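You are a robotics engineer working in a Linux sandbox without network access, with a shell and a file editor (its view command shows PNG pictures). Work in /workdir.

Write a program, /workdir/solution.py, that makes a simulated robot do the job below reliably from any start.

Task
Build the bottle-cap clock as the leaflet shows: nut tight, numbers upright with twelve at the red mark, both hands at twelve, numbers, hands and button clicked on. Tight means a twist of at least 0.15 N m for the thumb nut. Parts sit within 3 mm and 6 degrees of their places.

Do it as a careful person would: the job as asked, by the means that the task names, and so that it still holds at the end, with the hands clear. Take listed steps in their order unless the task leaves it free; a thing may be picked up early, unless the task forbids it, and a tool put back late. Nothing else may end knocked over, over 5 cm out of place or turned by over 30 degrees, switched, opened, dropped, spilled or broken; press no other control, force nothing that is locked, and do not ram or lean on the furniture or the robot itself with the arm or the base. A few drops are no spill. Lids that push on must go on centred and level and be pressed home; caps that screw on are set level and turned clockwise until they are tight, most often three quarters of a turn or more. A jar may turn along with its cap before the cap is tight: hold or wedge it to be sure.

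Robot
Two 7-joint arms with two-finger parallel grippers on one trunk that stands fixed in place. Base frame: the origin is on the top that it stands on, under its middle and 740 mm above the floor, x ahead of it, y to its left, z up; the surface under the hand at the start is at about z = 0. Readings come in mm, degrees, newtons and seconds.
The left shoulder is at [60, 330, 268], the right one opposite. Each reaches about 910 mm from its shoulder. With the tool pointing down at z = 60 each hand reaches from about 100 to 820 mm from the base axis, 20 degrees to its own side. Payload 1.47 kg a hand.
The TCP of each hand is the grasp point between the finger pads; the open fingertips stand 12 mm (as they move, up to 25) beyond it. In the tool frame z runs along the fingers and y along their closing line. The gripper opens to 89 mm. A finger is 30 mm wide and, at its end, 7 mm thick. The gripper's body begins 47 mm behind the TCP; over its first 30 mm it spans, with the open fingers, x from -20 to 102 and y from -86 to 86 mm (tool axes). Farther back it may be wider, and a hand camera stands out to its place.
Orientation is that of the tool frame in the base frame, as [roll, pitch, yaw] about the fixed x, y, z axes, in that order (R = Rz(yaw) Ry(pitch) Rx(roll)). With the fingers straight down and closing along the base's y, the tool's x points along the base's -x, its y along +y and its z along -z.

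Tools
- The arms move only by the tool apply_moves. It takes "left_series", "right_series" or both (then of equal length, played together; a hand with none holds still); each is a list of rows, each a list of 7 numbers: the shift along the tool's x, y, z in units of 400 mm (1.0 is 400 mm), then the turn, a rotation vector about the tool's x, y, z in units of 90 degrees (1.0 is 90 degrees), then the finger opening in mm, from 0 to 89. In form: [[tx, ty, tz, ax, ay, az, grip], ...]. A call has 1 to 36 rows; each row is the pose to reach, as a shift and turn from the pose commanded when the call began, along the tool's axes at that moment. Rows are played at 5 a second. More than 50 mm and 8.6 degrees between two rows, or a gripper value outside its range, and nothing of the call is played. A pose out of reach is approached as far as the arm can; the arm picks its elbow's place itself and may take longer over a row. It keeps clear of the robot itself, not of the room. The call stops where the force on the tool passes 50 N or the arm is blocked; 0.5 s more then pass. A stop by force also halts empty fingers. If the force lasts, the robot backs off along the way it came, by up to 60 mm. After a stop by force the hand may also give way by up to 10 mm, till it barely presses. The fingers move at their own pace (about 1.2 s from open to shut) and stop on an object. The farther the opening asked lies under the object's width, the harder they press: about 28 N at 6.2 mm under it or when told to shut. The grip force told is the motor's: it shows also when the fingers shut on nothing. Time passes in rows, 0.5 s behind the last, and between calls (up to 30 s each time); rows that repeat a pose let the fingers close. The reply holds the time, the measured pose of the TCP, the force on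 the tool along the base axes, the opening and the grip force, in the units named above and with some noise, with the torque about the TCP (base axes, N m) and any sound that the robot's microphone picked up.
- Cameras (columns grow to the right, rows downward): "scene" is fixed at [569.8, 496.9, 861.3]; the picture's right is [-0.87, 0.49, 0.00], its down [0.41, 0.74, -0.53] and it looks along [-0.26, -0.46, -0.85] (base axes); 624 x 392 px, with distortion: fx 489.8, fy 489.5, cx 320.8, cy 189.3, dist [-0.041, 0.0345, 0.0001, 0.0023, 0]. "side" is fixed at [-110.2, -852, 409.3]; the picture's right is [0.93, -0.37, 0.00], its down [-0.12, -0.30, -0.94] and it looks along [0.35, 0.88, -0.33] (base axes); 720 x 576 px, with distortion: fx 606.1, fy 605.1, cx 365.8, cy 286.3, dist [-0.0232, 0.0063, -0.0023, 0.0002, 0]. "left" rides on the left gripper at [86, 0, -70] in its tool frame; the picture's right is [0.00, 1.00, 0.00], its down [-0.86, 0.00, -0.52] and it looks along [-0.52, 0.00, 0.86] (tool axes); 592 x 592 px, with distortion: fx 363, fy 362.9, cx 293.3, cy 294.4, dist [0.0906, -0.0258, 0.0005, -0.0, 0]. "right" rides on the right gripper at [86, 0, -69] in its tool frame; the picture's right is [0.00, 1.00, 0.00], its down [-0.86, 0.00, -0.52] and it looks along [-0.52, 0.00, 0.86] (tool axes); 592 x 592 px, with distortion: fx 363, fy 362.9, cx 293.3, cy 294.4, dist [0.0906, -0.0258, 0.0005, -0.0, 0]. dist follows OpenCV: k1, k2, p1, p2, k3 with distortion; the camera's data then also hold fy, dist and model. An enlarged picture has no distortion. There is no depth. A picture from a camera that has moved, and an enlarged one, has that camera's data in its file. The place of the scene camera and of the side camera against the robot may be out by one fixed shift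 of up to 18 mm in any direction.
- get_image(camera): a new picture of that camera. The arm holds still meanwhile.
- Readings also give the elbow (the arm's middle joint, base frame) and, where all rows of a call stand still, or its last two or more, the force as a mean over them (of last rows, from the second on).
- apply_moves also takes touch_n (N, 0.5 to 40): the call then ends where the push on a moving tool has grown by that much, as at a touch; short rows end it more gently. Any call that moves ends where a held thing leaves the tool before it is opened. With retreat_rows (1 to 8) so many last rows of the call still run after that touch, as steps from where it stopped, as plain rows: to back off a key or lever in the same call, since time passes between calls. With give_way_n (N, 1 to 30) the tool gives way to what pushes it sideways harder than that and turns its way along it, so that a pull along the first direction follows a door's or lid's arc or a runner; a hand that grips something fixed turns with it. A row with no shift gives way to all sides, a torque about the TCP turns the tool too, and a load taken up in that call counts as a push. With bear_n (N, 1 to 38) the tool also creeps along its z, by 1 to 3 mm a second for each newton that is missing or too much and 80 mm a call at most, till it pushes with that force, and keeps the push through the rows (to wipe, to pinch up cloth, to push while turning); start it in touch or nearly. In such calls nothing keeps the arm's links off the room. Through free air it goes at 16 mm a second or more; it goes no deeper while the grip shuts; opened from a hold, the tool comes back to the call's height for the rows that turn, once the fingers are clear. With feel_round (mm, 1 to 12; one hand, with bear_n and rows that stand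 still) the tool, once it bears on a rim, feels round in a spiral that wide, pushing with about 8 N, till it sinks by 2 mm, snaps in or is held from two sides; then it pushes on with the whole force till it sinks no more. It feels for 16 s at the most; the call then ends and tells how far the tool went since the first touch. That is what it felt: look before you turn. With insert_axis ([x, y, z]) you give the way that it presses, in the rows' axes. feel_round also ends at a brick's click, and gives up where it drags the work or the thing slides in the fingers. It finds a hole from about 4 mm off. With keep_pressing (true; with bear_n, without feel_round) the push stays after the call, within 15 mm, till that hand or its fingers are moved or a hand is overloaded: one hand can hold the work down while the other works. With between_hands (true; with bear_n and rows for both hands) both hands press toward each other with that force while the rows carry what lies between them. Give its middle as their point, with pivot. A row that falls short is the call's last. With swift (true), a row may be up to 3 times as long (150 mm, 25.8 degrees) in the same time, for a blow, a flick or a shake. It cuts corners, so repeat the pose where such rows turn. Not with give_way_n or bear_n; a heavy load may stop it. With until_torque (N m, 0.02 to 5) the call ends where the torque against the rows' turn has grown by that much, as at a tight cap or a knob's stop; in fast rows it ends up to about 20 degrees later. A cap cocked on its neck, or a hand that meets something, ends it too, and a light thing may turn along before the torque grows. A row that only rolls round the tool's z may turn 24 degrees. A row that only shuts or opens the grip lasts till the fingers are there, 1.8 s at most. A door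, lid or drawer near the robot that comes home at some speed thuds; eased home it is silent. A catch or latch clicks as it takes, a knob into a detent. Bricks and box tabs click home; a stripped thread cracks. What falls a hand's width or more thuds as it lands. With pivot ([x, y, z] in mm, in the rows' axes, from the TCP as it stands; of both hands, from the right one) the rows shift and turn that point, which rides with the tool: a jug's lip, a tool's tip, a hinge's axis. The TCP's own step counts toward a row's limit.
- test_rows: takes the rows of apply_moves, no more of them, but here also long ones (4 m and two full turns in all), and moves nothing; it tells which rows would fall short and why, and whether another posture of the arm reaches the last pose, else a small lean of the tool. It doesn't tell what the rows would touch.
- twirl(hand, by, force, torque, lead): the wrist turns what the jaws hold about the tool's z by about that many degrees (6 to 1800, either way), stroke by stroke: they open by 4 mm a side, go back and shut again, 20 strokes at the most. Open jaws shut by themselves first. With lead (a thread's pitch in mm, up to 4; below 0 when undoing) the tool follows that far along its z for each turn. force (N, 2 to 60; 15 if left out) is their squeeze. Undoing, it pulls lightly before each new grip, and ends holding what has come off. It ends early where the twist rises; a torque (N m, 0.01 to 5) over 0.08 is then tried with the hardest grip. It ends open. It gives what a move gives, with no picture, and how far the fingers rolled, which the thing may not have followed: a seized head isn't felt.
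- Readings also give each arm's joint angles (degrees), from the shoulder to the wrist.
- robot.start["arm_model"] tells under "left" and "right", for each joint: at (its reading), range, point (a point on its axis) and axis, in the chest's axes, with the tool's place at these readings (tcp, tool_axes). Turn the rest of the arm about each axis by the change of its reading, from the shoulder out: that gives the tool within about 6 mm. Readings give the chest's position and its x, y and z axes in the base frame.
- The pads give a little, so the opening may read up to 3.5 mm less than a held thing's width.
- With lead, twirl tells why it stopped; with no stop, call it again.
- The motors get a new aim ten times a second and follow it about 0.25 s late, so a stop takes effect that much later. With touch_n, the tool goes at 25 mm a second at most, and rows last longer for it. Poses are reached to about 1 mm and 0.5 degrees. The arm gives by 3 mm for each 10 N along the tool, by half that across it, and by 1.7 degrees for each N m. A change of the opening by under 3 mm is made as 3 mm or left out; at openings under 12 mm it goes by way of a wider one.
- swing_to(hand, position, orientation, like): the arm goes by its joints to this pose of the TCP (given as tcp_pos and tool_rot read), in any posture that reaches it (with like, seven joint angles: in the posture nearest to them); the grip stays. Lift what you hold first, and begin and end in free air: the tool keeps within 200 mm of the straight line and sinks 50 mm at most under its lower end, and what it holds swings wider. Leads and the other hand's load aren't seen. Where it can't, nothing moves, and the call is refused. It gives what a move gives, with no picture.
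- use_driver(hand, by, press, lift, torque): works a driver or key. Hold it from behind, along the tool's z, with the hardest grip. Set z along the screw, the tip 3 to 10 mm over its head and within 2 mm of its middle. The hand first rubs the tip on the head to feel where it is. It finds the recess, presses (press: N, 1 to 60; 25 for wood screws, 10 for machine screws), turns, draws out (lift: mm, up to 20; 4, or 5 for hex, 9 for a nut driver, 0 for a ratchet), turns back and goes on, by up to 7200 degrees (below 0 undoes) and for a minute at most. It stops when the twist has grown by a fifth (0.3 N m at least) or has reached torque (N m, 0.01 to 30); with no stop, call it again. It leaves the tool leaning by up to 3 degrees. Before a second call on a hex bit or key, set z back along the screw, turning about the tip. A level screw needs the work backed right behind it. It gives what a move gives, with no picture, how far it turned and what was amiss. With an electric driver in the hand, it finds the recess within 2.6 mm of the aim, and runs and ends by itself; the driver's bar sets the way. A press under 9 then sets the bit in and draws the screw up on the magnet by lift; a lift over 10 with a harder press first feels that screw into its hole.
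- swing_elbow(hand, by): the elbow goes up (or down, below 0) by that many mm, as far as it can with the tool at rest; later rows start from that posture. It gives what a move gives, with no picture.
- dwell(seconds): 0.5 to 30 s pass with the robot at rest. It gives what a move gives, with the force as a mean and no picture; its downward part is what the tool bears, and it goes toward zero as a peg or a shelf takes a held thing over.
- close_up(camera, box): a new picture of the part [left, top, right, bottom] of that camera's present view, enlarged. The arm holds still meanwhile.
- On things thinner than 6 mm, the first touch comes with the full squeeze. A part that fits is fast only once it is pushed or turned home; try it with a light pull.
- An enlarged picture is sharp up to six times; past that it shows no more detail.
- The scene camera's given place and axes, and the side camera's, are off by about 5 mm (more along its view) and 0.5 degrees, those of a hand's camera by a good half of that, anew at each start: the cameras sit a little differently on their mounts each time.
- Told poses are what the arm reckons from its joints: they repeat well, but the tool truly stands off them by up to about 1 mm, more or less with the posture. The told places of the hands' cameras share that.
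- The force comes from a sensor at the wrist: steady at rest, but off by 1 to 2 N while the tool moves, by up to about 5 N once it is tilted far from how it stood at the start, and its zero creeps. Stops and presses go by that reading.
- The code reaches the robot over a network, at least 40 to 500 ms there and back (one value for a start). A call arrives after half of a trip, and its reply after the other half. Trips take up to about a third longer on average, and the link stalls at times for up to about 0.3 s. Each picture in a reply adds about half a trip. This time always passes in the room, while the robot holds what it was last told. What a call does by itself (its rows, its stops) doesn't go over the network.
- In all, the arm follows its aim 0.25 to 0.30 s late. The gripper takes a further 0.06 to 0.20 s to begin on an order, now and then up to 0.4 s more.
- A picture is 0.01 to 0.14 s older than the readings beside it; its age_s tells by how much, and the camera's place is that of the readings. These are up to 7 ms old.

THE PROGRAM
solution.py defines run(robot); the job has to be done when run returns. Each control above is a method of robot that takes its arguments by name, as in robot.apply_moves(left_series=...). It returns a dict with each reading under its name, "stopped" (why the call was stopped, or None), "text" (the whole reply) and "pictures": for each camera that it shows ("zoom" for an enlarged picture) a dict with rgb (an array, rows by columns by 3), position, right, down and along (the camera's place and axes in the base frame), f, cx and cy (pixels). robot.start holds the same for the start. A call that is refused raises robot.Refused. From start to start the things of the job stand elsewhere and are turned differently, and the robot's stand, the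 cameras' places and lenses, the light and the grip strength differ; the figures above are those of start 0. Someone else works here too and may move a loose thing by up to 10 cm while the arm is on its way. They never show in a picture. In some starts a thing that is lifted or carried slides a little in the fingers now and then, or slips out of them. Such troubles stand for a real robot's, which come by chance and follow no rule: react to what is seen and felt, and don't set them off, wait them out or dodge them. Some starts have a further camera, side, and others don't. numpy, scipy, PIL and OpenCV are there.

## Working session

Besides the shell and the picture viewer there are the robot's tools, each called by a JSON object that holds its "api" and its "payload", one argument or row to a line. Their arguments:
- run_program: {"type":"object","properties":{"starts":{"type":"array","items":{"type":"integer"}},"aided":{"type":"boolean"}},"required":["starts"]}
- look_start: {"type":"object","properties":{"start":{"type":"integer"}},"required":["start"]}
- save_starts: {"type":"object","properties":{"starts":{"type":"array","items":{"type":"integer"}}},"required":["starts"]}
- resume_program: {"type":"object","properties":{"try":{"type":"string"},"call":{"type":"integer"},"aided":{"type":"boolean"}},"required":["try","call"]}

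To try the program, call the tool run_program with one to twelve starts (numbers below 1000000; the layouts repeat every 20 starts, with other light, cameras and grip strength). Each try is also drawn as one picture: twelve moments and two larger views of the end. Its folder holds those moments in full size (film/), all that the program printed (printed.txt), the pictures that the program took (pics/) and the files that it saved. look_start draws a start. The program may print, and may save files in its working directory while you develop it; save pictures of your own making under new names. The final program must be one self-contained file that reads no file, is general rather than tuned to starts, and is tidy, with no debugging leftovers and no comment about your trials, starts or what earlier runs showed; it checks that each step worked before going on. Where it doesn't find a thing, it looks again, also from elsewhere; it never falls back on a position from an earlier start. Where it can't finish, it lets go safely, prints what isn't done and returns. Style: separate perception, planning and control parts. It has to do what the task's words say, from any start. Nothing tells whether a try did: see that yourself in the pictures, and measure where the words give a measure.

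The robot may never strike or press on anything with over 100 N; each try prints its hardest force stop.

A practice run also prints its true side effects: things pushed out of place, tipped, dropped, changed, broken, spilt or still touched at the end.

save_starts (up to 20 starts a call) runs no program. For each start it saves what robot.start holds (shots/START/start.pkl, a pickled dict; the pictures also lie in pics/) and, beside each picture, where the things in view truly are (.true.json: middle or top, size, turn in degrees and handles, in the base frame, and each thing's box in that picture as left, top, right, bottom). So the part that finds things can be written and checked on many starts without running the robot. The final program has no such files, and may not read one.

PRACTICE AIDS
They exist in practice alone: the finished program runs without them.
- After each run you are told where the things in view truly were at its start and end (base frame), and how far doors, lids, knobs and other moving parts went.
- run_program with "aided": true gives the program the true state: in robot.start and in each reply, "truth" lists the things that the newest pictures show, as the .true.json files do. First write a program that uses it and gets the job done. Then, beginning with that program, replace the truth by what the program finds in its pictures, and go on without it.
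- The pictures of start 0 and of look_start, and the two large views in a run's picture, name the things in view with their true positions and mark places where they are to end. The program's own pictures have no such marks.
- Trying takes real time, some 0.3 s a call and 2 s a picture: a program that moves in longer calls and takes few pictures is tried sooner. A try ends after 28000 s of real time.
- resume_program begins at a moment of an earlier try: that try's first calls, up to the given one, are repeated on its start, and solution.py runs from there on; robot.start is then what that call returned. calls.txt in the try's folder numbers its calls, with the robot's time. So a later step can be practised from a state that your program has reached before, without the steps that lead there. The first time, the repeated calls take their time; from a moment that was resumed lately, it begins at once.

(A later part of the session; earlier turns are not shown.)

```bash
cd /workdir && cat src/p3_*.py
```

```text
# ---------------------------------------------------------------------------
# Perception: finding the things of the kit and reading the caps
# ---------------------------------------------------------------------------

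TABLE_X, TABLE_Y = (-40.0, 740.0), (-880.0, 760.0)
BACK_ROW = 655.0  # Beyond this x the table holds tall things that are no part of the job.
MAP_STEP, LABEL_STEP = 4.0, 0.3
WELL_SEEN, FULLY_SEEN, PLAINLY_SEEN = 0.55, 0.72, 0.9  # shares of a part's edges


def map_grid(x_range=TABLE_X, y_range=TABLE_Y, step=MAP_STEP):
    """Points on the plane z = 0, as an array of x by y by 3."""
    x, y = np.meshgrid(np.arange(*x_range, step), np.arange(*y_range, step), indexing="ij")
    return np.dstack([x, y, np.zeros_like(x)])


def paint_map(views, paint, grid):
    """For each point of the grid: 1 where the views show the paint, -1 where not, 0 where they show nothing."""
    total = seen = 0
    for view in views:
        pixels = view.project(grid)
        clear = sample(view.clear.astype(np.float32), pixels)
        total, seen = total + clear * (2 * sample(view.paint(paint), pixels) - 1), seen + clear
    return total / np.maximum(seen, 1)


def match_pattern(views, thing, grid, yaws, allowed=True):
    """How well at best the thing's pattern shows on the grid, from -1 to 1, and at which level pose."""
    maps = [paint_map(views, patch.paint, grid + patch.z * UP) for patch in thing.pattern]
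    half = math.ceil((0.71 * thing.size + 20) / MAP_STEP)
    best = -1.0, None
    for yaw in yaws:
        score = 0
        for patch, image in zip(thing.pattern, maps):
            kernel = np.zeros((2 * half + 1, 2 * half + 1), np.float32)
            cells = np.round(patch.points @ turn(z=yaw)[:2, :2].T / MAP_STEP).astype(int) + half
            np.add.at(kernel, tuple(cells.T), patch.weight / len(cells))
            score = score + cv2.filter2D(image, -1, kernel, borderType=cv2.BORDER_CONSTANT)
        score = np.where(allowed, score, -9) / sum(abs(patch.weight) for patch in thing.pattern)
        cell = np.unravel_index(score.argmax(), score.shape)
        if score[cell] > best[0]:
            best = float(score[cell]), frame(grid[cell]) @ turn(z=yaw)
    return best


def find_large(views, thing, height=0.0, taken=()):
    """The level pose of a large thing anywhere on the table, but not on the taken solids; or None."""
    grid = map_grid()
    allowed = np.ones(grid.shape[:2], bool)
    for solid in taken:
        allowed &= solid.distance(grid + solid.corners[:, 2].mean() * UP) > 30
    period = 90 if thing in (CRADLE, DIAL) else 180
    score, pose = match_pattern(views, thing, grid + height * UP, np.arange(-period / 2, period / 2, 5), allowed)
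    if score < 0.4:
        return None
    return fit(views, thing.shape, pose, (6, 6, 0, 0, 0, 3), (8, 5, 3, 2))


def find_near(view, thing, guess, held=False):
    """The pose of a large thing within a few cm and degrees of the guess, as one view has it; held keeps it level."""
    (x, y, z), span = place_of(guess), 0.71 * thing.size + 50
    grid = map_grid((x - span, x + span), (y - span, y + span)) + z * UP
    near = np.linalg.norm(grid - (x, y, z), axis=2) < 35
    pose = match_pattern([view], thing, grid, yaw_of(guess) + np.arange(-6, 7, 3), near)[1]
    spread = (6, 6, 0, 0, 0, 3) if held else (6, 6, 8, 1, 1, 3)
    return fit([view], thing.shape, pose, spread, (7, 5, 3.5, 2.5, 1.5, 1, 0.6))


def facing_right_way(views, thing, pose):
    """Of the four quarter turns of a square thing, the one at which the views show its front."""
    def likeness(turned):
        return sum(patch.weight * paint_map(views, patch.paint, carry(turned, [
            np.c_[patch.points, np.full(len(patch.points), patch.z)]])).mean() for patch in thing.front)

    return max((pose @ spin for spin in turns(90)), key=likeness)


def find_papers(views, taken):
    """Wedges, side by side, that hold the leaflet and the card, which lean back behind the work."""
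    grid = map_grid((470, TABLE_X[1]))
    pale = paint_map(views, "pale", grid) > 0.3
    for view in views:
        pale &= sample(view.cover(taken, grow=12).astype(np.float32), view.project(grid)) == 0
    pale = ndimage.binary_opening(ndimage.binary_closing(pale, iterations=3), np.ones((8, 8)))
    wedges = []
    for first in range(0, grid.shape[1], 10):
        points = grid[:, first:first + 10][pale[:, first:first + 10]]
        if len(points):
            foot = points[:, 0].min() - MAP_STEP
            wedges.append(Solid([(foot + x, y, z) for x, z in ((0, 0), (200, 0), (160, 300))
                                 for y in (points[:, 1].min() - MAP_STEP, points[:, 1].max() + MAP_STEP)]))
    return wedges


def blobs_of(view, part, known, height):
    """Patches that may be the part or its label and that no known solid accounts for, as (merit, view, pixel)."""
    blobs = patches_of(view, part.paint, sum(solid.hull.area for solid in part.shape.solids[:part.painted]) / 4, known, height)
    return blobs + (patches_of(view, "label", 2.4 * LABEL_RADIUS ** 2, known, height) if part.label else [])


def patches_of(view, paint, whole, known, height):
    """Sharply bounded patches of a paint whose area is about whole."""
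    open_view = view.clear & ~view.cover(known, grow=3)
    gap = max(1, round(0.5 * view.scale(view.at_height(view.size / 2, height))))
    mask = cv2.morphologyEx(((view.paint(paint) > 0.5) & open_view).astype(np.uint8), cv2.MORPH_CLOSE,
                            np.ones((2 * gap + 1, 2 * gap + 1)))
    slopes = np.gradient(np.log(view.smooth + 20), axis=(0, 1))
    sharp = ndimage.maximum_filter(np.sqrt(np.square(slopes).sum(axis=(0, 3))), 3) / 0.1
    sharp = np.minimum(sharp, 1) * ndimage.minimum_filter(open_view, 5, mode="constant")
    blobs = []
    for outline in cv2.findContours(mask, cv2.RETR_LIST, cv2.CHAIN_APPROX_NONE)[0]:
        moments, outline = cv2.moments(outline), outline[:, 0]
        if cv2.contourArea(outline, oriented=True) < -4:
            middle = np.array([moments["m10"], moments["m01"]]) / moments["m00"]
            point = view.at_height(middle, height)
            share = (moments["m00"] + len(outline) / 2) / view.scale(point) ** 2 / whole
            if 0.25 < share < 2.6 and TABLE_X[0] < point[0] < BACK_ROW and view.rays(middle)[2] < -0.4:
                solidity = moments["m00"] / cv2.contourArea(cv2.convexHull(outline))
                merit = sharp[outline[:, 1], outline[:, 0]].mean() ** 2 * min(solidity / 0.7, 1)
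                blobs.append((merit * math.exp(-math.log(share / 1.2) ** 2 / 2), view, middle))
    return blobs


@functools.lru_cache(maxsize=None)
def orientations(period):
    """Rotations about 15 degrees apart, for a silhouette that is the same after a turn by period about z."""
    leans = [turn(z=azimuth) @ turn(y=tilt) for tilt in range(0, 181, 15)
             for azimuth in np.linspace(0, 360, max(1, round(24 * math.sin(math.radians(tilt)))), endpoint=False)]
    return np.array([lean @ turn(z=spin) for lean in leans for spin in range(0, period, 15)])


class Silhouettes:
    """Compares a part's painted area and its label with the paint that some views show about a point.

    Paint on a lookalike says little for the part, and its lack where something
    may stand in front says little against it.
    """

    def __init__(self, views, part, point, lookalikes, others):
        self.views, self.part = views, part
        self.solids = part.shape.solids[:part.painted]
        corners = np.vstack([solid.corners for solid in self.solids])
        self.core = (corners.min(axis=0) + corners.max(axis=0)) / 2
        span = 2.3 * np.linalg.norm(corners - self.core, axis=1).max()
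        self.cell = max(0.8, span / 50)
        self.side = 2 * math.ceil(span / self.cell / 2) + 1
        self.zooms = [1 / (self.cell * view.scale(point)) for view in views]
        self.paints, self.maps = [part.paint] + ["label"] * bool(part.label), []
        for view, zoom in zip(views, self.zooms):
            shows = np.array([2 * view.paint(paint) - 1 for paint in self.paints])
            doubtful = np.where(shows > 0, view.cover(lookalikes, grow=2), view.cover(others))
            shows = np.dstack(np.float32(shows * np.where(doubtful, 0.2, 1) * view.clear))
            self.maps.append(cv2.GaussianBlur(shows, (0, 0), 0.4 / zoom))

    def drawn(self, view, zoom, pose):
        """The painted area at a pose, in cells about the part's core."""
        middle = view.project(carry(pose, self.core))
        image = np.zeros((3 * self.side, 3 * self.side, len(self.paints)), np.uint8)
        areas = [(solid.corners, (255, 0)) for solid in self.solids]
        if self.part.label and faces(pose, view) > 0:
            areas.append((circle(LABEL_RADIUS, CAP_TOP, 24), (0, 255)))
        for corners, value in areas:
            cells = (view.project(carry(pose, corners)) - middle) * 3 * zoom + (len(image) - 1) / 2
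            cv2.fillConvexPoly(image, cv2.convexHull(np.round(cells * 16).astype(np.int32)), value, shift=4)
        return cv2.resize(image, (self.side,) * 2, interpolation=cv2.INTER_AREA).astype(np.float32) / 255

    def around(self, point, margin):
        """For each view the paint in cells about a point, with a margin round the silhouette."""
        half = self.side // 2 + margin
        cells = np.dstack(np.mgrid[-half:half + 1, -half:half + 1][::-1])
        return [sample(shows, view.project(point) + cells / zoom)
                for view, zoom, shows in zip(self.views, self.zooms, self.maps)]

    def search(self, point, rotations, reach, steps):
        """For each rotation: how much paint is covered at best within reach of the point, and at which pose."""
        points = point + np.mgrid[-steps:steps + 1, -steps:steps + 1, -steps:steps + 1].reshape(3, -1).T * reach / steps
        points = points[points[:, 2] > -reach / steps]
        cells = [np.round((view.project(points) - view.project(point)) * zoom).astype(int)
                 for view, zoom in zip(self.views, self.zooms)]
        margin = np.abs(cells).max()
        windows, found = self.around(point, margin), []
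        for rotation in rotations:
            pose = frame(point) @ rotation @ frame(-self.core)
            covers = sum(cv2.matchTemplate(window, self.drawn(view, zoom, pose), cv2.TM_CCORR)[y + margin, x + margin]
                         for view, zoom, window, (x, y) in zip(self.views, self.zooms, windows, map(np.transpose, cells)))
            found.append((covers.max(), frame(points[covers.argmax()] - point) @ pose))
        return sorted(found, key=lambda result: -result[0])

    def cover(self, pose):
        """How much paint is covered at a pose, and how much could be."""
        images = [self.drawn(view, zoom, pose) for view, zoom in zip(self.views, self.zooms)]
        return np.sum(np.multiply(images, self.around(carry(pose, self.core), 0))), np.sum(images)

    def candidates(self, point, period):
        """The best level pose, and the best few at any tilt that differ."""
        rough = [pose for _, pose in self.search(point, orientations(period), 24, 8)]
        rough = rough[:60] + [pose for pose in rough if tilt_of(pose) < 1][:4]
        poses = [pose for _, pose in sorted((
            self.search(carry(pose, self.core), [frame(rotation=pose[:3, :3])], 4, 4)[0] for pose in rough),
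            key=lambda result: -result[0])]
        chosen = [next(pose for pose in poses if tilt_of(pose) < 1)]
        for pose in poses:
            gaps = [gap_between(pose, other) for other in chosen[1:]]
            if len(chosen) < 4 and all(distance > self.part.size / 2 or angle > 25 for distance, angle in gaps):
                chosen.append(pose)
        return chosen


def pose_near(views, part, point, lookalikes, others):
    """The part's pose, however it lies near the point, from two or more views; None if they don't show it."""
    silhouettes = Silhouettes(views, part, point, lookalikes, others)
    candidates = silhouettes.candidates(point, 360 if part in HANDS else 90 if part is MOVEMENT else 15)
    most_cover = max(1, *(silhouettes.cover(pose)[0] for pose in candidates))
    spins = turns(90) if part is MOVEMENT else [np.eye(4), turn(z=15)] if part is NUT else [np.eye(4)]
    body = Shape(silhouettes.solids)
    best = 0, None
    for (guess, tipping), side in itertools.product(zip(candidates, (0, 12, 12, 12)), (np.eye(4), part.turned_over(np.eye(4)))):
        rough = fit(views, body, guess @ side, (3, 3, 3, tipping, tipping, 12), (4, 3, 2, 1.5, 1), part.paint, others)
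        for spin in spins:
            pose, shown = refine(views, part, rough @ spin, (2, 2, 2, 4, 4, 6), 2 if part is MOVEMENT else 1, others)
            cover, whole = silhouettes.cover(pose)
            sunk = max(0, -2 - carry(pose, part.corners)[:, 2].min())
            merit = shown + cover / most_cover - sunk / 10
            if part is MOVEMENT:
                merit += agreement(views, HANGER, pose, None, [*others, body.solids[0].moved(pose)]) / 2
            if merit > best[0] and shown > WELL_SEEN and shown + cover / whole > 1.05:
                best = merit, pose
    return best[1]


def pose_in_fingers(view, part, guess, middle):
    """The pose of a held part, which may have slid about the middle of the grip, and the share of it that shows."""
    def refined(start):
        return refine([view], part, start, (1.5, 1.5, 0.5, 3, 3, 4), 2)

    pivot = frame(middle, view.tool[:3, :3])
    slides = [pivot @ motion(sign * step) @ inverse(pivot)
              for step in np.diag((4, 0, 3, 9, 9, 9)) if step.any() for sign in (1, -1)]
    pose, shown = refined(guess)
    for _ in range(4):
        if shown > PLAINLY_SEEN:
            break
        best = max((refined(slide @ pose) for slide in slides), key=lambda found: found[1])
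        if best[1] < shown + 0.04:
            break
        pose, shown = best
    return refined(pose) if gap_between(guess, pose)[1] > 3 else (pose, shown)


def hand_on_shaft(view, hand, seat, others):
    """The pose of a hand that hangs at any turn on the shaft, and the share of it that shows.

    A loose hand rests above its seat, and its blade droops.
    """
    reach = hand.corners[:, 0].max()
    along = np.arange(13, reach - 5, 2.0)
    probes = np.array([[(x, y, 1.4) for x in along] for y in (0, -9, 9)])
    shows = np.where(view.clear, view.paint(hand.paint) - 0.5, 0).astype(np.float32)
    found = []
    for height, droop in ((0, 0), (2, 0), (2, 5), (7, 3)):
        poses = [shift(z=height) @ seat @ spin @ turn(y=droop) for spin in turns(1.5)]
        blade, *flanks = np.array([sample(shows, view.project(carry(pose, probes))).mean(axis=1) for pose in poses]).T
        guess = poses[ndimage.uniform_filter1d(2 * blade - sum(flanks), 7, mode="wrap").argmax()]
        pose, shown = refine([view], hand, guess, (0.7, 0.7, 1.5, 3, 3, 5), 3, others)
        in_view = sample(view.clear.astype(np.float32), view.project(carry(pose, probes[:1]))).mean()
        found.append((pose, shown if in_view > 0.6 else 0.0))
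    return max(found, key=lambda result: result[1])


def refine(views, part, guess, spread, reach, others=()):
    """The part's pose within reach of the guess, and the share of its edges that show there."""
    reaches = [step for step in (3, 2, 1.4, 1, 0.7, 0.5, 0.4) if step <= reach]
    if not part.label:
        pose = fit(views, part.shape, guess, spread, reaches, None, others)
        return pose, share_shown(views, part.shape, pose, None, others)
    facing = sorted((view for view in views if faces(guess, view) > 0.25), key=lambda view: -faces(guess, view))
    if facing:
        score, start = match_label(facing[0], part, guess, reach + 3)
        if score > 0.65:
            pose = fit(facing, part.label, frame(place_of(guess), start[:3, :3]), spread, (0.7, 0.5, 0.4, 0.3), None, others, start)
            shown = share_shown(facing, part.label, pose, None, others)
            return pose, shown if shown > PLAINLY_SEEN or read_label(facing[0], pose, 2)[1] is part else 0.0
        if faces(guess, facing[0]) > 0.4:
            return guess, 0.0
    pose = fit(views, part.shape, guess, (*spread[:5], 0), [*reaches[:-2], 1], part.paint, others)
    inside = [sample(view.paint(part.paint), view.project(carry(pose, [circle(6, CAP_TOP)]))).mean()
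              for view in views if faces(pose, view) < -0.6]
    if np.mean(inside or [1]) < 0.3:
        return pose, 0.0
    return pose, 0.5 + 0.3 * share_shown(views, part.shape, pose, part.paint, others)


def faces(pose, view):
    """How squarely the top of a thing faces the camera, from -1 to 1."""
    return unit(place_of(view.pose) - place_of(pose)) @ pose[:3, 2]


def share_shown(views, shape, pose, paint, others):
    """The share of a shape's edges that show; between several views the arm's own errors are allowed for."""
    if len(views) == 1:
        return agreement(views, shape, pose, paint, others)
    own_poses = [fit([view], shape, pose, (0.3, 0.3, 0.3, 0, 0, 0), (1, 0.5), paint, others) for view in views]
    return np.mean([agreement([view], shape, own, paint, others) for view, own in zip(views, own_poses)])


@functools.lru_cache(maxsize=None)
def label_kernels(number):
    """The disc of a label, and for each 5 degrees of turn its print with mean 0 and length 1."""
    half = round(10.2 / LABEL_STEP)
    disc = (np.hypot(*np.mgrid[-half:half + 1, -half:half + 1]) <= half).astype(np.float32)
    kernels = []
    for spin in turns(5):
        ink = np.zeros(disc.shape, np.uint8)
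        outlines = [np.round((carry(spin, outline)[:, 1::-1] / LABEL_STEP + half) * 16).astype(np.int32)
                    for outline in number_outlines(number)]
        ink = cv2.GaussianBlur(cv2.fillPoly(ink, outlines, 255, shift=4).astype(np.float32), (0, 0), 0.8)
        kernel = (ink[disc > 0].mean() - ink) * disc
        kernels.append((spin, kernel / length(kernel)))
    return disc, kernels


def match_label(view, cap, guess, reach):
    """How well at best the cap's number shows within reach of the guess, from 0 to 1, and at which pose."""
    disc, kernels = label_kernels(cap.number)
    span = (len(disc) // 2 + round(reach / LABEL_STEP)) * LABEL_STEP
    grid = map_grid(*[(-span, span + LABEL_STEP / 2)] * 2, LABEL_STEP)
    image = sample(view.smooth.max(axis=2), view.project(carry(guess, grid + CAP_TOP * UP))) + 10
    paper = cv2.morphologyEx(image, cv2.MORPH_CLOSE, cv2.getStructuringElement(cv2.MORPH_ELLIPSE, (15, 15)))
    image = 200 * (image / paper - 1)
    sums, squares = (cv2.matchTemplate(values, disc, cv2.TM_CCORR) for values in (image, image * image))
    contrast = np.sqrt(np.maximum(squares - sums ** 2 / disc.sum(), 25 * disc.sum()))
    best = 0.0, guess
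    for spin, kernel in kernels:
        score = cv2.matchTemplate(image, kernel, cv2.TM_CCORR) / contrast
        row, column = np.unravel_index(score.argmax(), score.shape)
        if score[row, column] > best[0]:
            best = float(score[row, column]), guess @ frame(grid[row + len(disc) // 2, column + len(disc) // 2]) @ spin
    return best


def read_label(view, guess, reach):
    """The cap whose number shows best within reach of the guess, as (score, cap, pose)."""
    matches = [(*match_label(view, cap, guess, reach), cap) for cap in CAPS]
    score, pose, cap = max(matches, key=lambda match: match[0])
    return score, cap, pose


def read_tray(view, tray):
    """The poses of the caps that the view shows on the tray's posts."""
    labels = sorted((read_label(view, tray @ frame(place), 5) for place in TRAY_PLACES), key=lambda label: label[0])
    return {cap: pose for score, cap, pose in labels if score > 0.8}


def bare_table(views, grid):
    """For each point of the grid, how far the nearest spot is that the views don't show as bare table."""
    bare = ndimage.binary_closing(paint_map(views, "table", grid) > 0)
    return ndimage.distance_transform_edt(bare) * MAP_STEP
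```

```bash
cd /workdir && cat src/p4_*.py
```

```text
# ---------------------------------------------------------------------------
# Planning: what an arm reaches, what is in the way, and how to take a part
# ---------------------------------------------------------------------------

GRASP_ROOM, RELEASE_ROOM = 8.0, 4.0
LIFT, HOVER, HEADROOM = 14.0, 35.0, 15.0
WALL_ROOM = 660.0  # how far to the left of the cradle the tool may go
MOST_CHECKS = 1500


class Chain:
    """The joints of one arm, as the robot describes them, and the solids of the other arm when that is parked."""

    def __init__(self, start, side):
        model = start["arm_model"][side]
        chest = frame(start["chest position"], np.array(start["chest axes"]).T)
        self.rest, self.limits = np.array(model["at"]), np.array(model["range"])
        self.points = carry(chest, model["point"])
        self.axes = unit(np.array(model["axis"]) @ chest[:3, :3].T)
        self.tool = chest @ frame(model["tcp"], Rotation.from_matrix(np.array(model["tool_axes"]).T).as_matrix())
        self.foot = self.points[0] * (1, 1, 0)
        self.roll_sense = -np.sign(self.axes[6] @ self.tool[:3, 2])
        self.neighbour = []

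    def forward(self, angles):
        """The tool's pose, and a point on each joint's axis with that axis."""
        swings = Rotation.from_rotvec(self.axes * (angles - self.rest)[:, None], degrees=True).as_matrix()
        pose, points, axes = np.eye(4), [], []
        for point, axis, swing in zip(self.points, self.axes, swings):
            points.append(carry(pose, point))
            axes.append(pose[:3, :3] @ axis)
            pose = pose @ frame(point - swing @ point, swing)
        return pose @ self.tool, np.array(points), np.array(axes)

    def solve(self, tool):
        """Joint angles for a tool pose, with the elbow up and room to spare; None out of reach."""
        azimuth, *_, roll = self.polar(tool)
        angles = np.array([azimuth * self.axes[0, 2], 0, 0, 110, 0, 70, self.roll_sense * roll])
        spare = np.array([5, 5, 5, 3, 5, 5, 10])
        for _ in range(30):
            pose, points, axes = self.forward(angles)
            miss = np.r_[(place_of(tool) - place_of(pose)) / 300, np.radians(six_of(tool @ inverse(pose))[3:])]
            if length(miss) < 1e-3:
                return angles
            slopes = np.vstack([np.cross(axes, place_of(pose) - points).T / 300, axes.T])
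            slopes[:, 2] = 0
            step = slopes.T @ np.linalg.solve(slopes @ slopes.T + 1e-4 * np.eye(6), miss)
            angles = angles + np.degrees(step) * min(1, 0.5 / np.abs(step).max())
            angles = np.clip(angles, self.limits[:, 0] + spare, self.limits[:, 1] - spare)
        return None

    def solids(self, tool):
        """The room that the arm takes up at a tool pose."""
        points = self.forward(self.solve(tool))[1]
        ball = unit(np.array([way for way in itertools.product((-1.0, 0.0, 1.0), repeat=3) if any(way)]))
        joints = [points[1] + 85 * ball, points[3] + 85 * ball, points[5] + 95 * ball, place_of(tool) + 115 * ball]
        return [Solid(np.vstack(ends)) for ends in zip(joints, joints[1:])]

    def polar(self, tool, angles=None):
        """A tool pose as azimuth, radius and height about the foot, two angles of lean and the roll."""
        x, y, z = place_of(tool) - self.foot
        azimuth = bearing((x, y))
        local = turn(z=-azimuth) @ tool @ turn(x=180)
        lean = unit(np.cross(UP, local[:3, 2])) * tilt_of(local)
        roll = yaw_of(turn(*-lean) @ local)
        if angles is not None:
            roll = self.roll_sense * angles[6] + wrap(roll - self.roll_sense * angles[6])
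        return np.array([azimuth, math.hypot(x, y), z, lean[0], lean[1], roll])

    def from_polar(self, values):
        azimuth, radius, z, lean_x, lean_y, roll = values
        return (frame(self.foot) @ turn(z=azimuth) @ shift(radius, 0, z) @ turn(lean_x, lean_y)
                @ turn(z=roll) @ turn(x=180))


def is_colourless(part):
    return bool(part.label) or part.paint in ("black", "steel")


class Bench:
    """Where the things on the table are known to be, and which parts are fitted."""

    def __init__(self, chains):
        self.poses, self.fitted = {}, []
        self.robot = [turned_body([(60, 0), (60, 330)], 12, centre)
                      for centre in [(10, 0)] + [chain.foot[:2] for chain in chains]]
        self.back_row = box((BACK_ROW + 15, TABLE_X[1] + 100), TABLE_Y, (0, 230))
        self.papers, self.stands, self.bare_spots = [], [], []

    def solids(self, thing):
        return [solid.moved(self.poses[thing]) for solid in (*thing.shape.solids, *thing.posts)]

    def obstacles(self, without=None):
        return ([*self.robot, self.back_row, *self.papers, *self.stands]
                + [solid for thing in self.poses if thing is not without for solid in self.solids(thing)])

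    def near(self, point, without, within=150):
        """The solids that may hide something at the point."""
        return [solid for solid in self.obstacles(without) if solid.distance(point) < within and solid.high[2] > point[2]]

    def lookalikes(self, part):
        """Solids in which the part's paint may show without being the part."""
        alike = [other for other in self.poses if isinstance(other, Part) and other not in (part, MOVEMENT)
                 and (other.paint == part.paint or (is_colourless(other) and is_colourless(part)))]
        solids = [solid for other in alike for solid in self.solids(other)]
        if MOVEMENT in self.fitted:
            solids += [solid.moved(self.poses[MOVEMENT]) for solid in SHAFT.solids]
        if DIAL in self.poses and part.paint == "red":
            solids.append(prism(RED_MARK[:, :2], (DIAL_FACE - 1, DIAL_FACE)).moved(self.poses[DIAL]))
        return self.robot + self.papers + solids

    def lies_on(self, thing, point):
        return thing.shape.solids[0].distance(carry(inverse(self.poses[thing]), point) * (1, 1, 0) + UP) < 0

    def move(self, thing, pose):
        """Takes a new pose for a thing; what is fitted to the board or lies on the tray moves along."""
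        change, riders = pose @ inverse(self.poses[thing]), self.fitted if thing is DIAL else []
        if thing is TRAY:
            riders = [cap for cap in CAPS if cap in self.poses and self.lies_on(TRAY, place_of(self.poses[cap]))]
        self.poses.update({rider: change @ self.poses[rider] for rider in riders})
        self.poses[thing] = pose

    def seat(self, part):
        """The pose in which the part is to end; the board's lies halfway between the cradle's middle and the shaft."""
        base = self.poses[CRADLE if part in (MOVEMENT, DIAL) else DIAL]
        if part is MOVEMENT:
            x, y = 0, 0
        elif part.number:
            x, y, _ = peg_place(part.number)
        else:
            x, y, _ = carry(inverse(base) @ self.poses[MOVEMENT], (0, 0, 45)) * (0.5 if part is DIAL else 1)
        return base @ shift(x, y, SEATS[part].height)

    def free_spots(self, part, point, count=3):
        """Places on the bare table, near a point, with room for the part and the fingers."""
        obstacles, spots = self.obstacles(part), []
        for spot in sorted(self.bare_spots, key=lambda spot: length(spot - point)):
            if (len(spots) < count and all(length(spot - other) > 70 for other in spots)
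                    and min(solid.distance(spot + 5 * UP) for solid in obstacles) > 40 + part.size / 3):
                spots.append(spot)
        return spots


@dataclass
class Cloud:
    """Points on a moving thing, each with the room that it needs."""
    points: np.ndarray
    radii: np.ndarray

    @staticmethod
    def around(solids, step, radius):
        points = np.vstack([solid.skin(step) for solid in solids])
        return Cloud(points, np.full(len(points), float(radius)))

    def moved(self, pose):
        return Cloud(carry(pose, self.points), self.radii)

    def __add__(self, other):
        return Cloud(np.vstack([self.points, other.points]), np.r_[self.radii, other.radii])

    def clearance(self, obstacles, enough=12.0):
        """The least distance to the table and the obstacles, up to enough."""
        least = min(enough, (self.points[:, 2] - self.radii).min())
        low = self.points - (self.radii + enough)[:, None]
        high = self.points + (self.radii + enough)[:, None]
        lowest, highest = low.min(axis=0), high.max(axis=0)
        for solid in obstacles:
            if np.all(solid.low < highest) and np.all(solid.high > lowest):
                near = np.flatnonzero(low[:, 2] < solid.high[2])
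                near = near[np.all((low[near] < solid.high) & (high[near] > solid.low), axis=1)]
                if len(near):
                    least = min(least, (solid.distance(self.points[near]) - self.radii[near]).min())
        return least

    def room_below(self, obstacles, margin):
        """How far the points can sink and still keep a margin."""
        depth = 0.0
        for _ in range(8):
            step = self.moved(shift(z=-depth)).clearance(obstacles, 40) - margin
            if step < 1:
                break
            depth += step
        return depth


@functools.lru_cache(maxsize=None)
def finger_cloud(opening, room=0):
    """The fingers at an opening, and opened by room from there."""
    clouds = [Cloud.around(finger_solids(width, fingertip(opening)), 2.5, 0) for width in {opening, opening + room}]
    cloud = functools.reduce(Cloud.__add__, clouds)
    behind = fingertip(opening) - cloud.points[:, 2]
    keep = (behind < 12) | (np.arange(len(behind)) % 5 == 0)
    return Cloud(cloud.points[keep], np.interp(behind[keep], (12, 30), (0, 4)))


@functools.lru_cache(maxsize=None)
def body_cloud(opening):
    return Cloud.around(body_solids(opening), 12, 8)


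def hand_cloud(opening):
    return finger_cloud(opening) + body_cloud(opening)


@functools.lru_cache(maxsize=None)
def part_cloud(part):
    return Cloud.around(part.shape.solids, max(2.0, np.ptp(part.corners) / 25), 0)


def arm_fits(chain, tool, opening, obstacles):
    """Whether the arm can hold the tool there with its body, wrist and forearm clear."""
    obstacles = [*obstacles, *chain.neighbour]
    if body_cloud(round(opening)).moved(tool).clearance(obstacles) < 0:
        return False
    angles = chain.solve(tool)
    if angles is None:
        return False
    points = chain.forward(angles)[1]
    forearm = Cloud(np.linspace(points[3], points[5], 8), np.full(8, 62.0))
    return forearm.clearance([solid for solid in obstacles if solid.distance(chain.foot + UP) > 0]) >= 0


def tool_fits(chain, tool, opening, obstacles):
    return (finger_cloud(round(opening)).moved(tool).clearance(obstacles) > 8
            and arm_fits(chain, tool, opening, obstacles))


def parking_pose(chain, bench):
    """High up and swung out to the arm's own side; on the left, only as far as the wall beyond the table allows."""
    aside = -280
    if chain.foot[1] > 0:
        aside = np.clip(bench.poses[CRADLE][1, 3] + WALL_ROOM - chain.foot[1], 0, 280) if CRADLE in bench.poses else 0
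    return chain.from_polar((math.degrees(math.asin(aside / 290)), 290, 330, 0, 0, 0))


def overhead_pose(arm, eye):
    """The tool pose at which the camera looks straight down from the eye, with the fingers on its far side."""
    for spin in sorted(range(-180, 180, 10), key=abs):
        tool = frame(eye, axes_from(-UP, heading(90 + spin))) @ inverse(arm.mount)
        if arm.chain.solve(tool) is not None:
            return tool
    raise Trouble(f"the {arm.side} camera cannot look down from {eye}")


def vantages(arm, point, height, wanted_roll, visited, obstacles):
    """Yields tool poses near a roll, each unlike the others, that show the point from a side not yet visited."""
    chain, (ahead, _, behind) = arm.chain, place_of(arm.mount)
    azimuth, stands, offered = bearing(point - chain.foot), [], []

    def sight(tool):
        return unit(place_of(tool @ arm.mount) - point)

    for roll, lean, slant in itertools.product(range(-150, 151, 15), (0, -15, 15, -30, 30), (25, 10, 35)):
        tool = (pointing_down(point, azimuth + roll, lean)
                @ shift(x=(height - behind) * math.tan(math.radians(slant)) - ahead, z=-height))
        alike = sum(max(0, 0.5 - length(sight(tool) - sight(other))) for other in visited)
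        stands.append((abs(roll - wanted_roll) / 60 + abs(slant - 25) / 30 + strain(chain, tool) + 8 * alike, tool))
    for _, tool in sorted(stands, key=lambda stand: stand[0])[:200]:
        if all(wrists_apart(tool, other) for other in offered) and tool_fits(chain, tool, arm.opening, obstacles):
            offered.append(tool)
            yield tool


def wrists_apart(tool, other):
    return length(carry(tool, (0, 0, -250)) - carry(other, (0, 0, -250))) > 35


def routes(chain, start, angles, goal, cloud, obstacles, low=False):
    """Clear ways between two tool poses, the low ones first: up, round the arm's foot and down.

    If low is asked for, the first way follows the tops of what it passes over.
    """
    obstacles = [*obstacles, *chain.neighbour]
    first, last = chain.polar(start, angles), chain.polar(goal, chain.solve(goal))
    change = np.abs(last - first)
    count = max(1, math.ceil(max(change[0] * max(first[1], last[1]) / 1400, change[1] / 25, *(change[3:] / 8))))
    wanted = min(10, *(cloud.moved(pose).clearance(obstacles) - 1 for pose in (start, goal)))
    line, top = np.linspace(first, last, 2 * count + 1), max(first[2], last[2])
    heights = [np.minimum(line[:, 2] + 80, top), line[:, 2]] + [top + rise for rise in (0, 20, 45, 80, 130, 200)]
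    bulges = (0, 0), (0, -60), (0, 60), (15, 0), (-15, 0), (30, -30), (-30, -30)
    for height, bulge in itertools.product(heights[0 if change[2] > 20 else 2:], bulges):
        way = line.copy()
        way[:, 2] = height
        way[:, :2] += np.outer(np.sin(np.linspace(0, math.pi, len(way))), bulge)
        poses = [chain.from_polar(values) for values in way]
        if all(cloud.moved(pose).clearance(obstacles) >= wanted for pose in poses):
            if low:
                dips = np.array([cloud.moved(pose).room_below(obstacles, HEADROOM) for pose in poses])
                dips = ndimage.minimum_filter1d(dips, 5)
                dips[[0, -1]] = np.minimum(dips, way[:, 2] - line[:, 2])[[0, -1]]
                yield [shift(z=-dip) @ pose for dip, pose in zip(dips[::2], poses[::2])] + [goal]
                low = False
            yield poses[::2] + [goal]


@dataclass
class Plan:
    """How to move a part: the grip, the tool's pose on the part, where that is to end, and the room to open."""
    chain: Chain
    grip: Grip
    grasp: np.ndarray
    target: np.ndarray
    room: float


def grasp_on(grip, hold, lean, aside=0.0, depth=0.0):
    """The tool's pose on a part; the middle of the band lies aside on the pads and depth behind their tips."""
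    return (hold @ shift(z=np.mean(grip.band)) @ turn(x=180) @ turn(y=lean)
            @ shift(x=-aside, z=depth - fingertip(grip.width)))


@functools.lru_cache(maxsize=None)
def seatings(grip, lean):
    """Places for a part on the pads as (cost, aside, depth), those that hold it best first."""
    line = np.linspace((0, 0, grip.band[0]), (0, 0, grip.band[1]), 12)
    options = []
    for aside, depth in itertools.product((0, -5, 5, -9, 9, -11.5, 11.5), np.arange(-1, 8, 0.5)):
        x, _, z = carry(inverse(grasp_on(grip, np.eye(4), lean, aside, depth)), line).T
        inside = np.minimum(PAD_HALF_WIDTH - np.abs(x), fingertip(grip.width) - z)
        held = np.clip(inside / 2.5, 0, 1).mean()
        if held > 0.35:
            options.append((2 * (1 - held) + 0.03 * abs(aside) + 0.02 * depth, aside, depth))
    return sorted(options)


def fixed_targets(part, seat):
    """The poses in which a part is let go in its seat."""
    poses = [shift(z=SEATS[part].drop) @ seat @ spin for spin in turns(part.period)]
    return lambda chain, grasp: [(0, pose) for pose in poses]


def resting_targets(part, spots, tilt, leeway, most_drop):
    """Poses in which a part can be let go over one of the spots, within leeway of a tilt."""
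    corners, middle, body = part.corners, part.middle, body_cloud(round(part.width + GRASP_ROOM))

    def targets(chain, grasp):
        options = []
        for lean in range(-60, 61, 5):
            pose = pointing_down((0, 0, 0), 0, lean) @ inverse(grasp)
            if abs(tilt_of(pose) - tilt) <= leeway:
                pose = shift(*-carry(pose, middle)[:2], -carry(pose, corners)[:, 2].min()) @ pose
                drop = max(0, 2 - body.moved(pose @ grasp).clearance(()))
                options += [(abs(tilt_of(pose) - tilt) / 8 + height / 3, lean, shift(z=height) @ pose)
                            for height in (drop, drop + 3) if height <= most_drop]
        options.sort(key=lambda option: option[0] + lean_strain(abs(option[1])))
        return [(cost + 0.2 * rank, frame(spot) @ turn(z=bearing(spot - chain.foot) + roll) @ pose)
                for cost, _, pose in options[:5] for rank, spot in enumerate(spots) for roll in (0, 90, -90, 150)]

    return targets


def ways_to_rest(part, tilt):
    """How a part at this tilt may be set down, as (tilt, leeway, most drop), the best way first.

    What can't be set upright in one go is laid on its side, and what lies in
    a corner is at least brought into the open.
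    """
    ways = [(0, part.topple, 3)]
    if tilt > 105 and not part.number:
        ways.append((90, 15, 3))
    if tilt > 60:
        ways += [(0, part.topple, 40), (90 if tilt < 135 and not part.number else 180, 30, 3)]
    return ways


def plan_moves(chains, part, source, targets, obstacles, most_effort):
    """Yields plans for taking a part from its source to one of the targets, the best first.

    targets(chain, grasp) lists (cost, pose of the part). The first chain is
    preferred. Candidates are only checked in full at the head of the queue.
    """
    queue, order, checked = [], itertools.count(), 0
    spaces = {grip: Space(part, grip, obstacles) for grip in part.grips}
    holds = [(grip, hold) for grip in part.grips for hold in grip.holds]
    for chain, (grip, hold), lean in itertools.product(chains, holds, range(-180, 180, 10)):
        effort = strain(chain, source @ grasp_on(grip, hold, lean)) + 0.7 * (chain is not chains[0])
        if effort < most_effort:
            queue.append((effort + grip.cost + hindrance(part, hold), next(order), (chain, grip, hold, lean, None)))
    heapq.heapify(queue)
    while queue:
        cost, _, entry = heapq.heappop(queue)
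        if isinstance(entry, Plan):
            if has_route(entry, part, source, obstacles):
                yield entry
            elif checked > MOST_CHECKS:
                return
            checked += 50
            continue
        chain, grip, hold, lean, target = entry
        grasp, space = grasp_on(grip, hold, lean), spaces[grip]
        if target is None:
            options = targets(chain, grasp)
            if options and space.best_seating(chain, hold, lean, [source]):
                for extra, target in options:
                    extra += strain(chain, target @ grasp)
                    heapq.heappush(queue, (cost + extra, next(order), (chain, grip, hold, lean, target)))
        elif checked < MOST_CHECKS:
            checked += 1
            best = space.best_seating(chain, hold, lean, [source, target])
            if best:
                heapq.heappush(queue, (cost + best[0] - 1.0, next(order), Plan(chain, grip, best[1], target, best[2])))


def has_route(plan, part, source, obstacles):
    start, goal = (shift(z=height) @ pose @ plan.grasp for height, pose in ((LIFT, source), (HOVER, plan.target)))
    cloud = hand_cloud(round(plan.grip.width)) + part_cloud(part).moved(inverse(plan.grasp))
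    return any(routes(plan.chain, start, plan.chain.solve(start), goal, cloud, obstacles))


class Space:
    """The room that the obstacles leave to a hand that holds a part; answers are kept."""

    def __init__(self, part, grip, obstacles):
        self.part, self.grip, self.obstacles = part, grip, obstacles
        self.width, self.answers = round(grip.width), {}

    def recall(self, question, pose, decimals, work_out):
        key = question, (np.round(pose[:3] * (20, 20, 20, 1), decimals) + 0.0).tobytes()
        if key not in self.answers:
            self.answers[key] = work_out()
        return self.answers[key]

    def admits(self, chain, tool):
        """Whether the arm fits in there and on its way up from there."""
        return self.recall(chain, tool, 0, lambda: all(
            arm_fits(chain, shift(z=z) @ tool, self.width + GRASP_ROOM, self.obstacles) for z in (0, HOVER + 15)))

    def spare(self, tool, room):
        """How far the fingers stay from everything, shut or opened by room."""
        near = self.recall(None, frame(place_of(tool) / 20), 0, lambda: [
            solid for solid in self.obstacles if solid.distance(place_of(tool)) < 130])
        return self.recall(room, tool, 1, lambda: finger_cloud(self.width, room).moved(tool).clearance(near, 1.5))

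    def best_seating(self, chain, hold, lean, poses):
        """The firmest grasp that is clear at each pose of the part, as (cost, grasp, room to open at the first); or None."""
        grip, width, best = self.grip, self.width, None
        if not all(self.admits(chain, pose @ grasp_on(grip, hold, lean)) for pose in poses):
            return None
        middle = carry(hold, (0, 0, np.mean(grip.band)))
        own = [solid for solid in self.part.shape.solids if 0 < solid.distance(middle) < 60]
        tips = np.array([(x, y * width / 2, fingertip(width)) for x in (-16, 16) for y in (-1, 1)])
        for cost, aside, depth in seatings(grip, lean):
            if best and (cost >= best[0] or len(poses) == 1):
                break
            grasp = grasp_on(grip, hold, lean, aside, depth)
            if min(carry(pose @ grasp, tips)[:, 2].min() for pose in poses) < 0.8:
                continue
            spare = min(self.spare(pose @ grasp, RELEASE_ROOM) for pose in poses)
            fingers = carry(grasp, finger_cloud(width, RELEASE_ROOM).points)
            if spare < 0.7 or any(solid.distance(fingers).min() < 0.7 for solid in own):
                continue
            if all(self.admits(chain, pose @ grasp) for pose in poses):
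                for extra, room in ((0, GRASP_ROOM), (0.5, RELEASE_ROOM)):
                    least = min(spare, self.spare(poses[0] @ grasp, room))
                    total = cost + extra + 0.8 * (1.5 - least)
                    if least >= 0.7 and (best is None or total < best[0]):
                        best = total, grasp, room
        return best


def strain(chain, tool):
    """A cost for tool poses that lean, roll far, or lie near the ends of the arm's reach or near the other arm."""
    offset = place_of(tool) - chain.foot
    roll = abs(wrap(yaw_of(tool) - bearing(offset)))
    radius = length(offset[:2])
    lean = math.degrees(math.acos(min(1.0, max(-1.0, -tool[2, 2]))))
    from_other = length((place_of(tool) - 200 * tool[:3, 2] - chain.foot * (1, -1, 0))[:2])
    return (lean_strain(lean) + 0.3 * (roll / 180) ** 2 + max(radius - 620, 250 - radius, 0) / 150
            + max(260 - from_other, 0) / 40)


def lean_strain(lean):
    return lean / 15 + (max(lean - 40, 0) / 20) ** 2


def hindrance(part, hold):
    """A cost for holds in which the camera sees little of a hand's blade."""
    return 0.3 * abs(hold[1, 0]) if part in HANDS else 0
```

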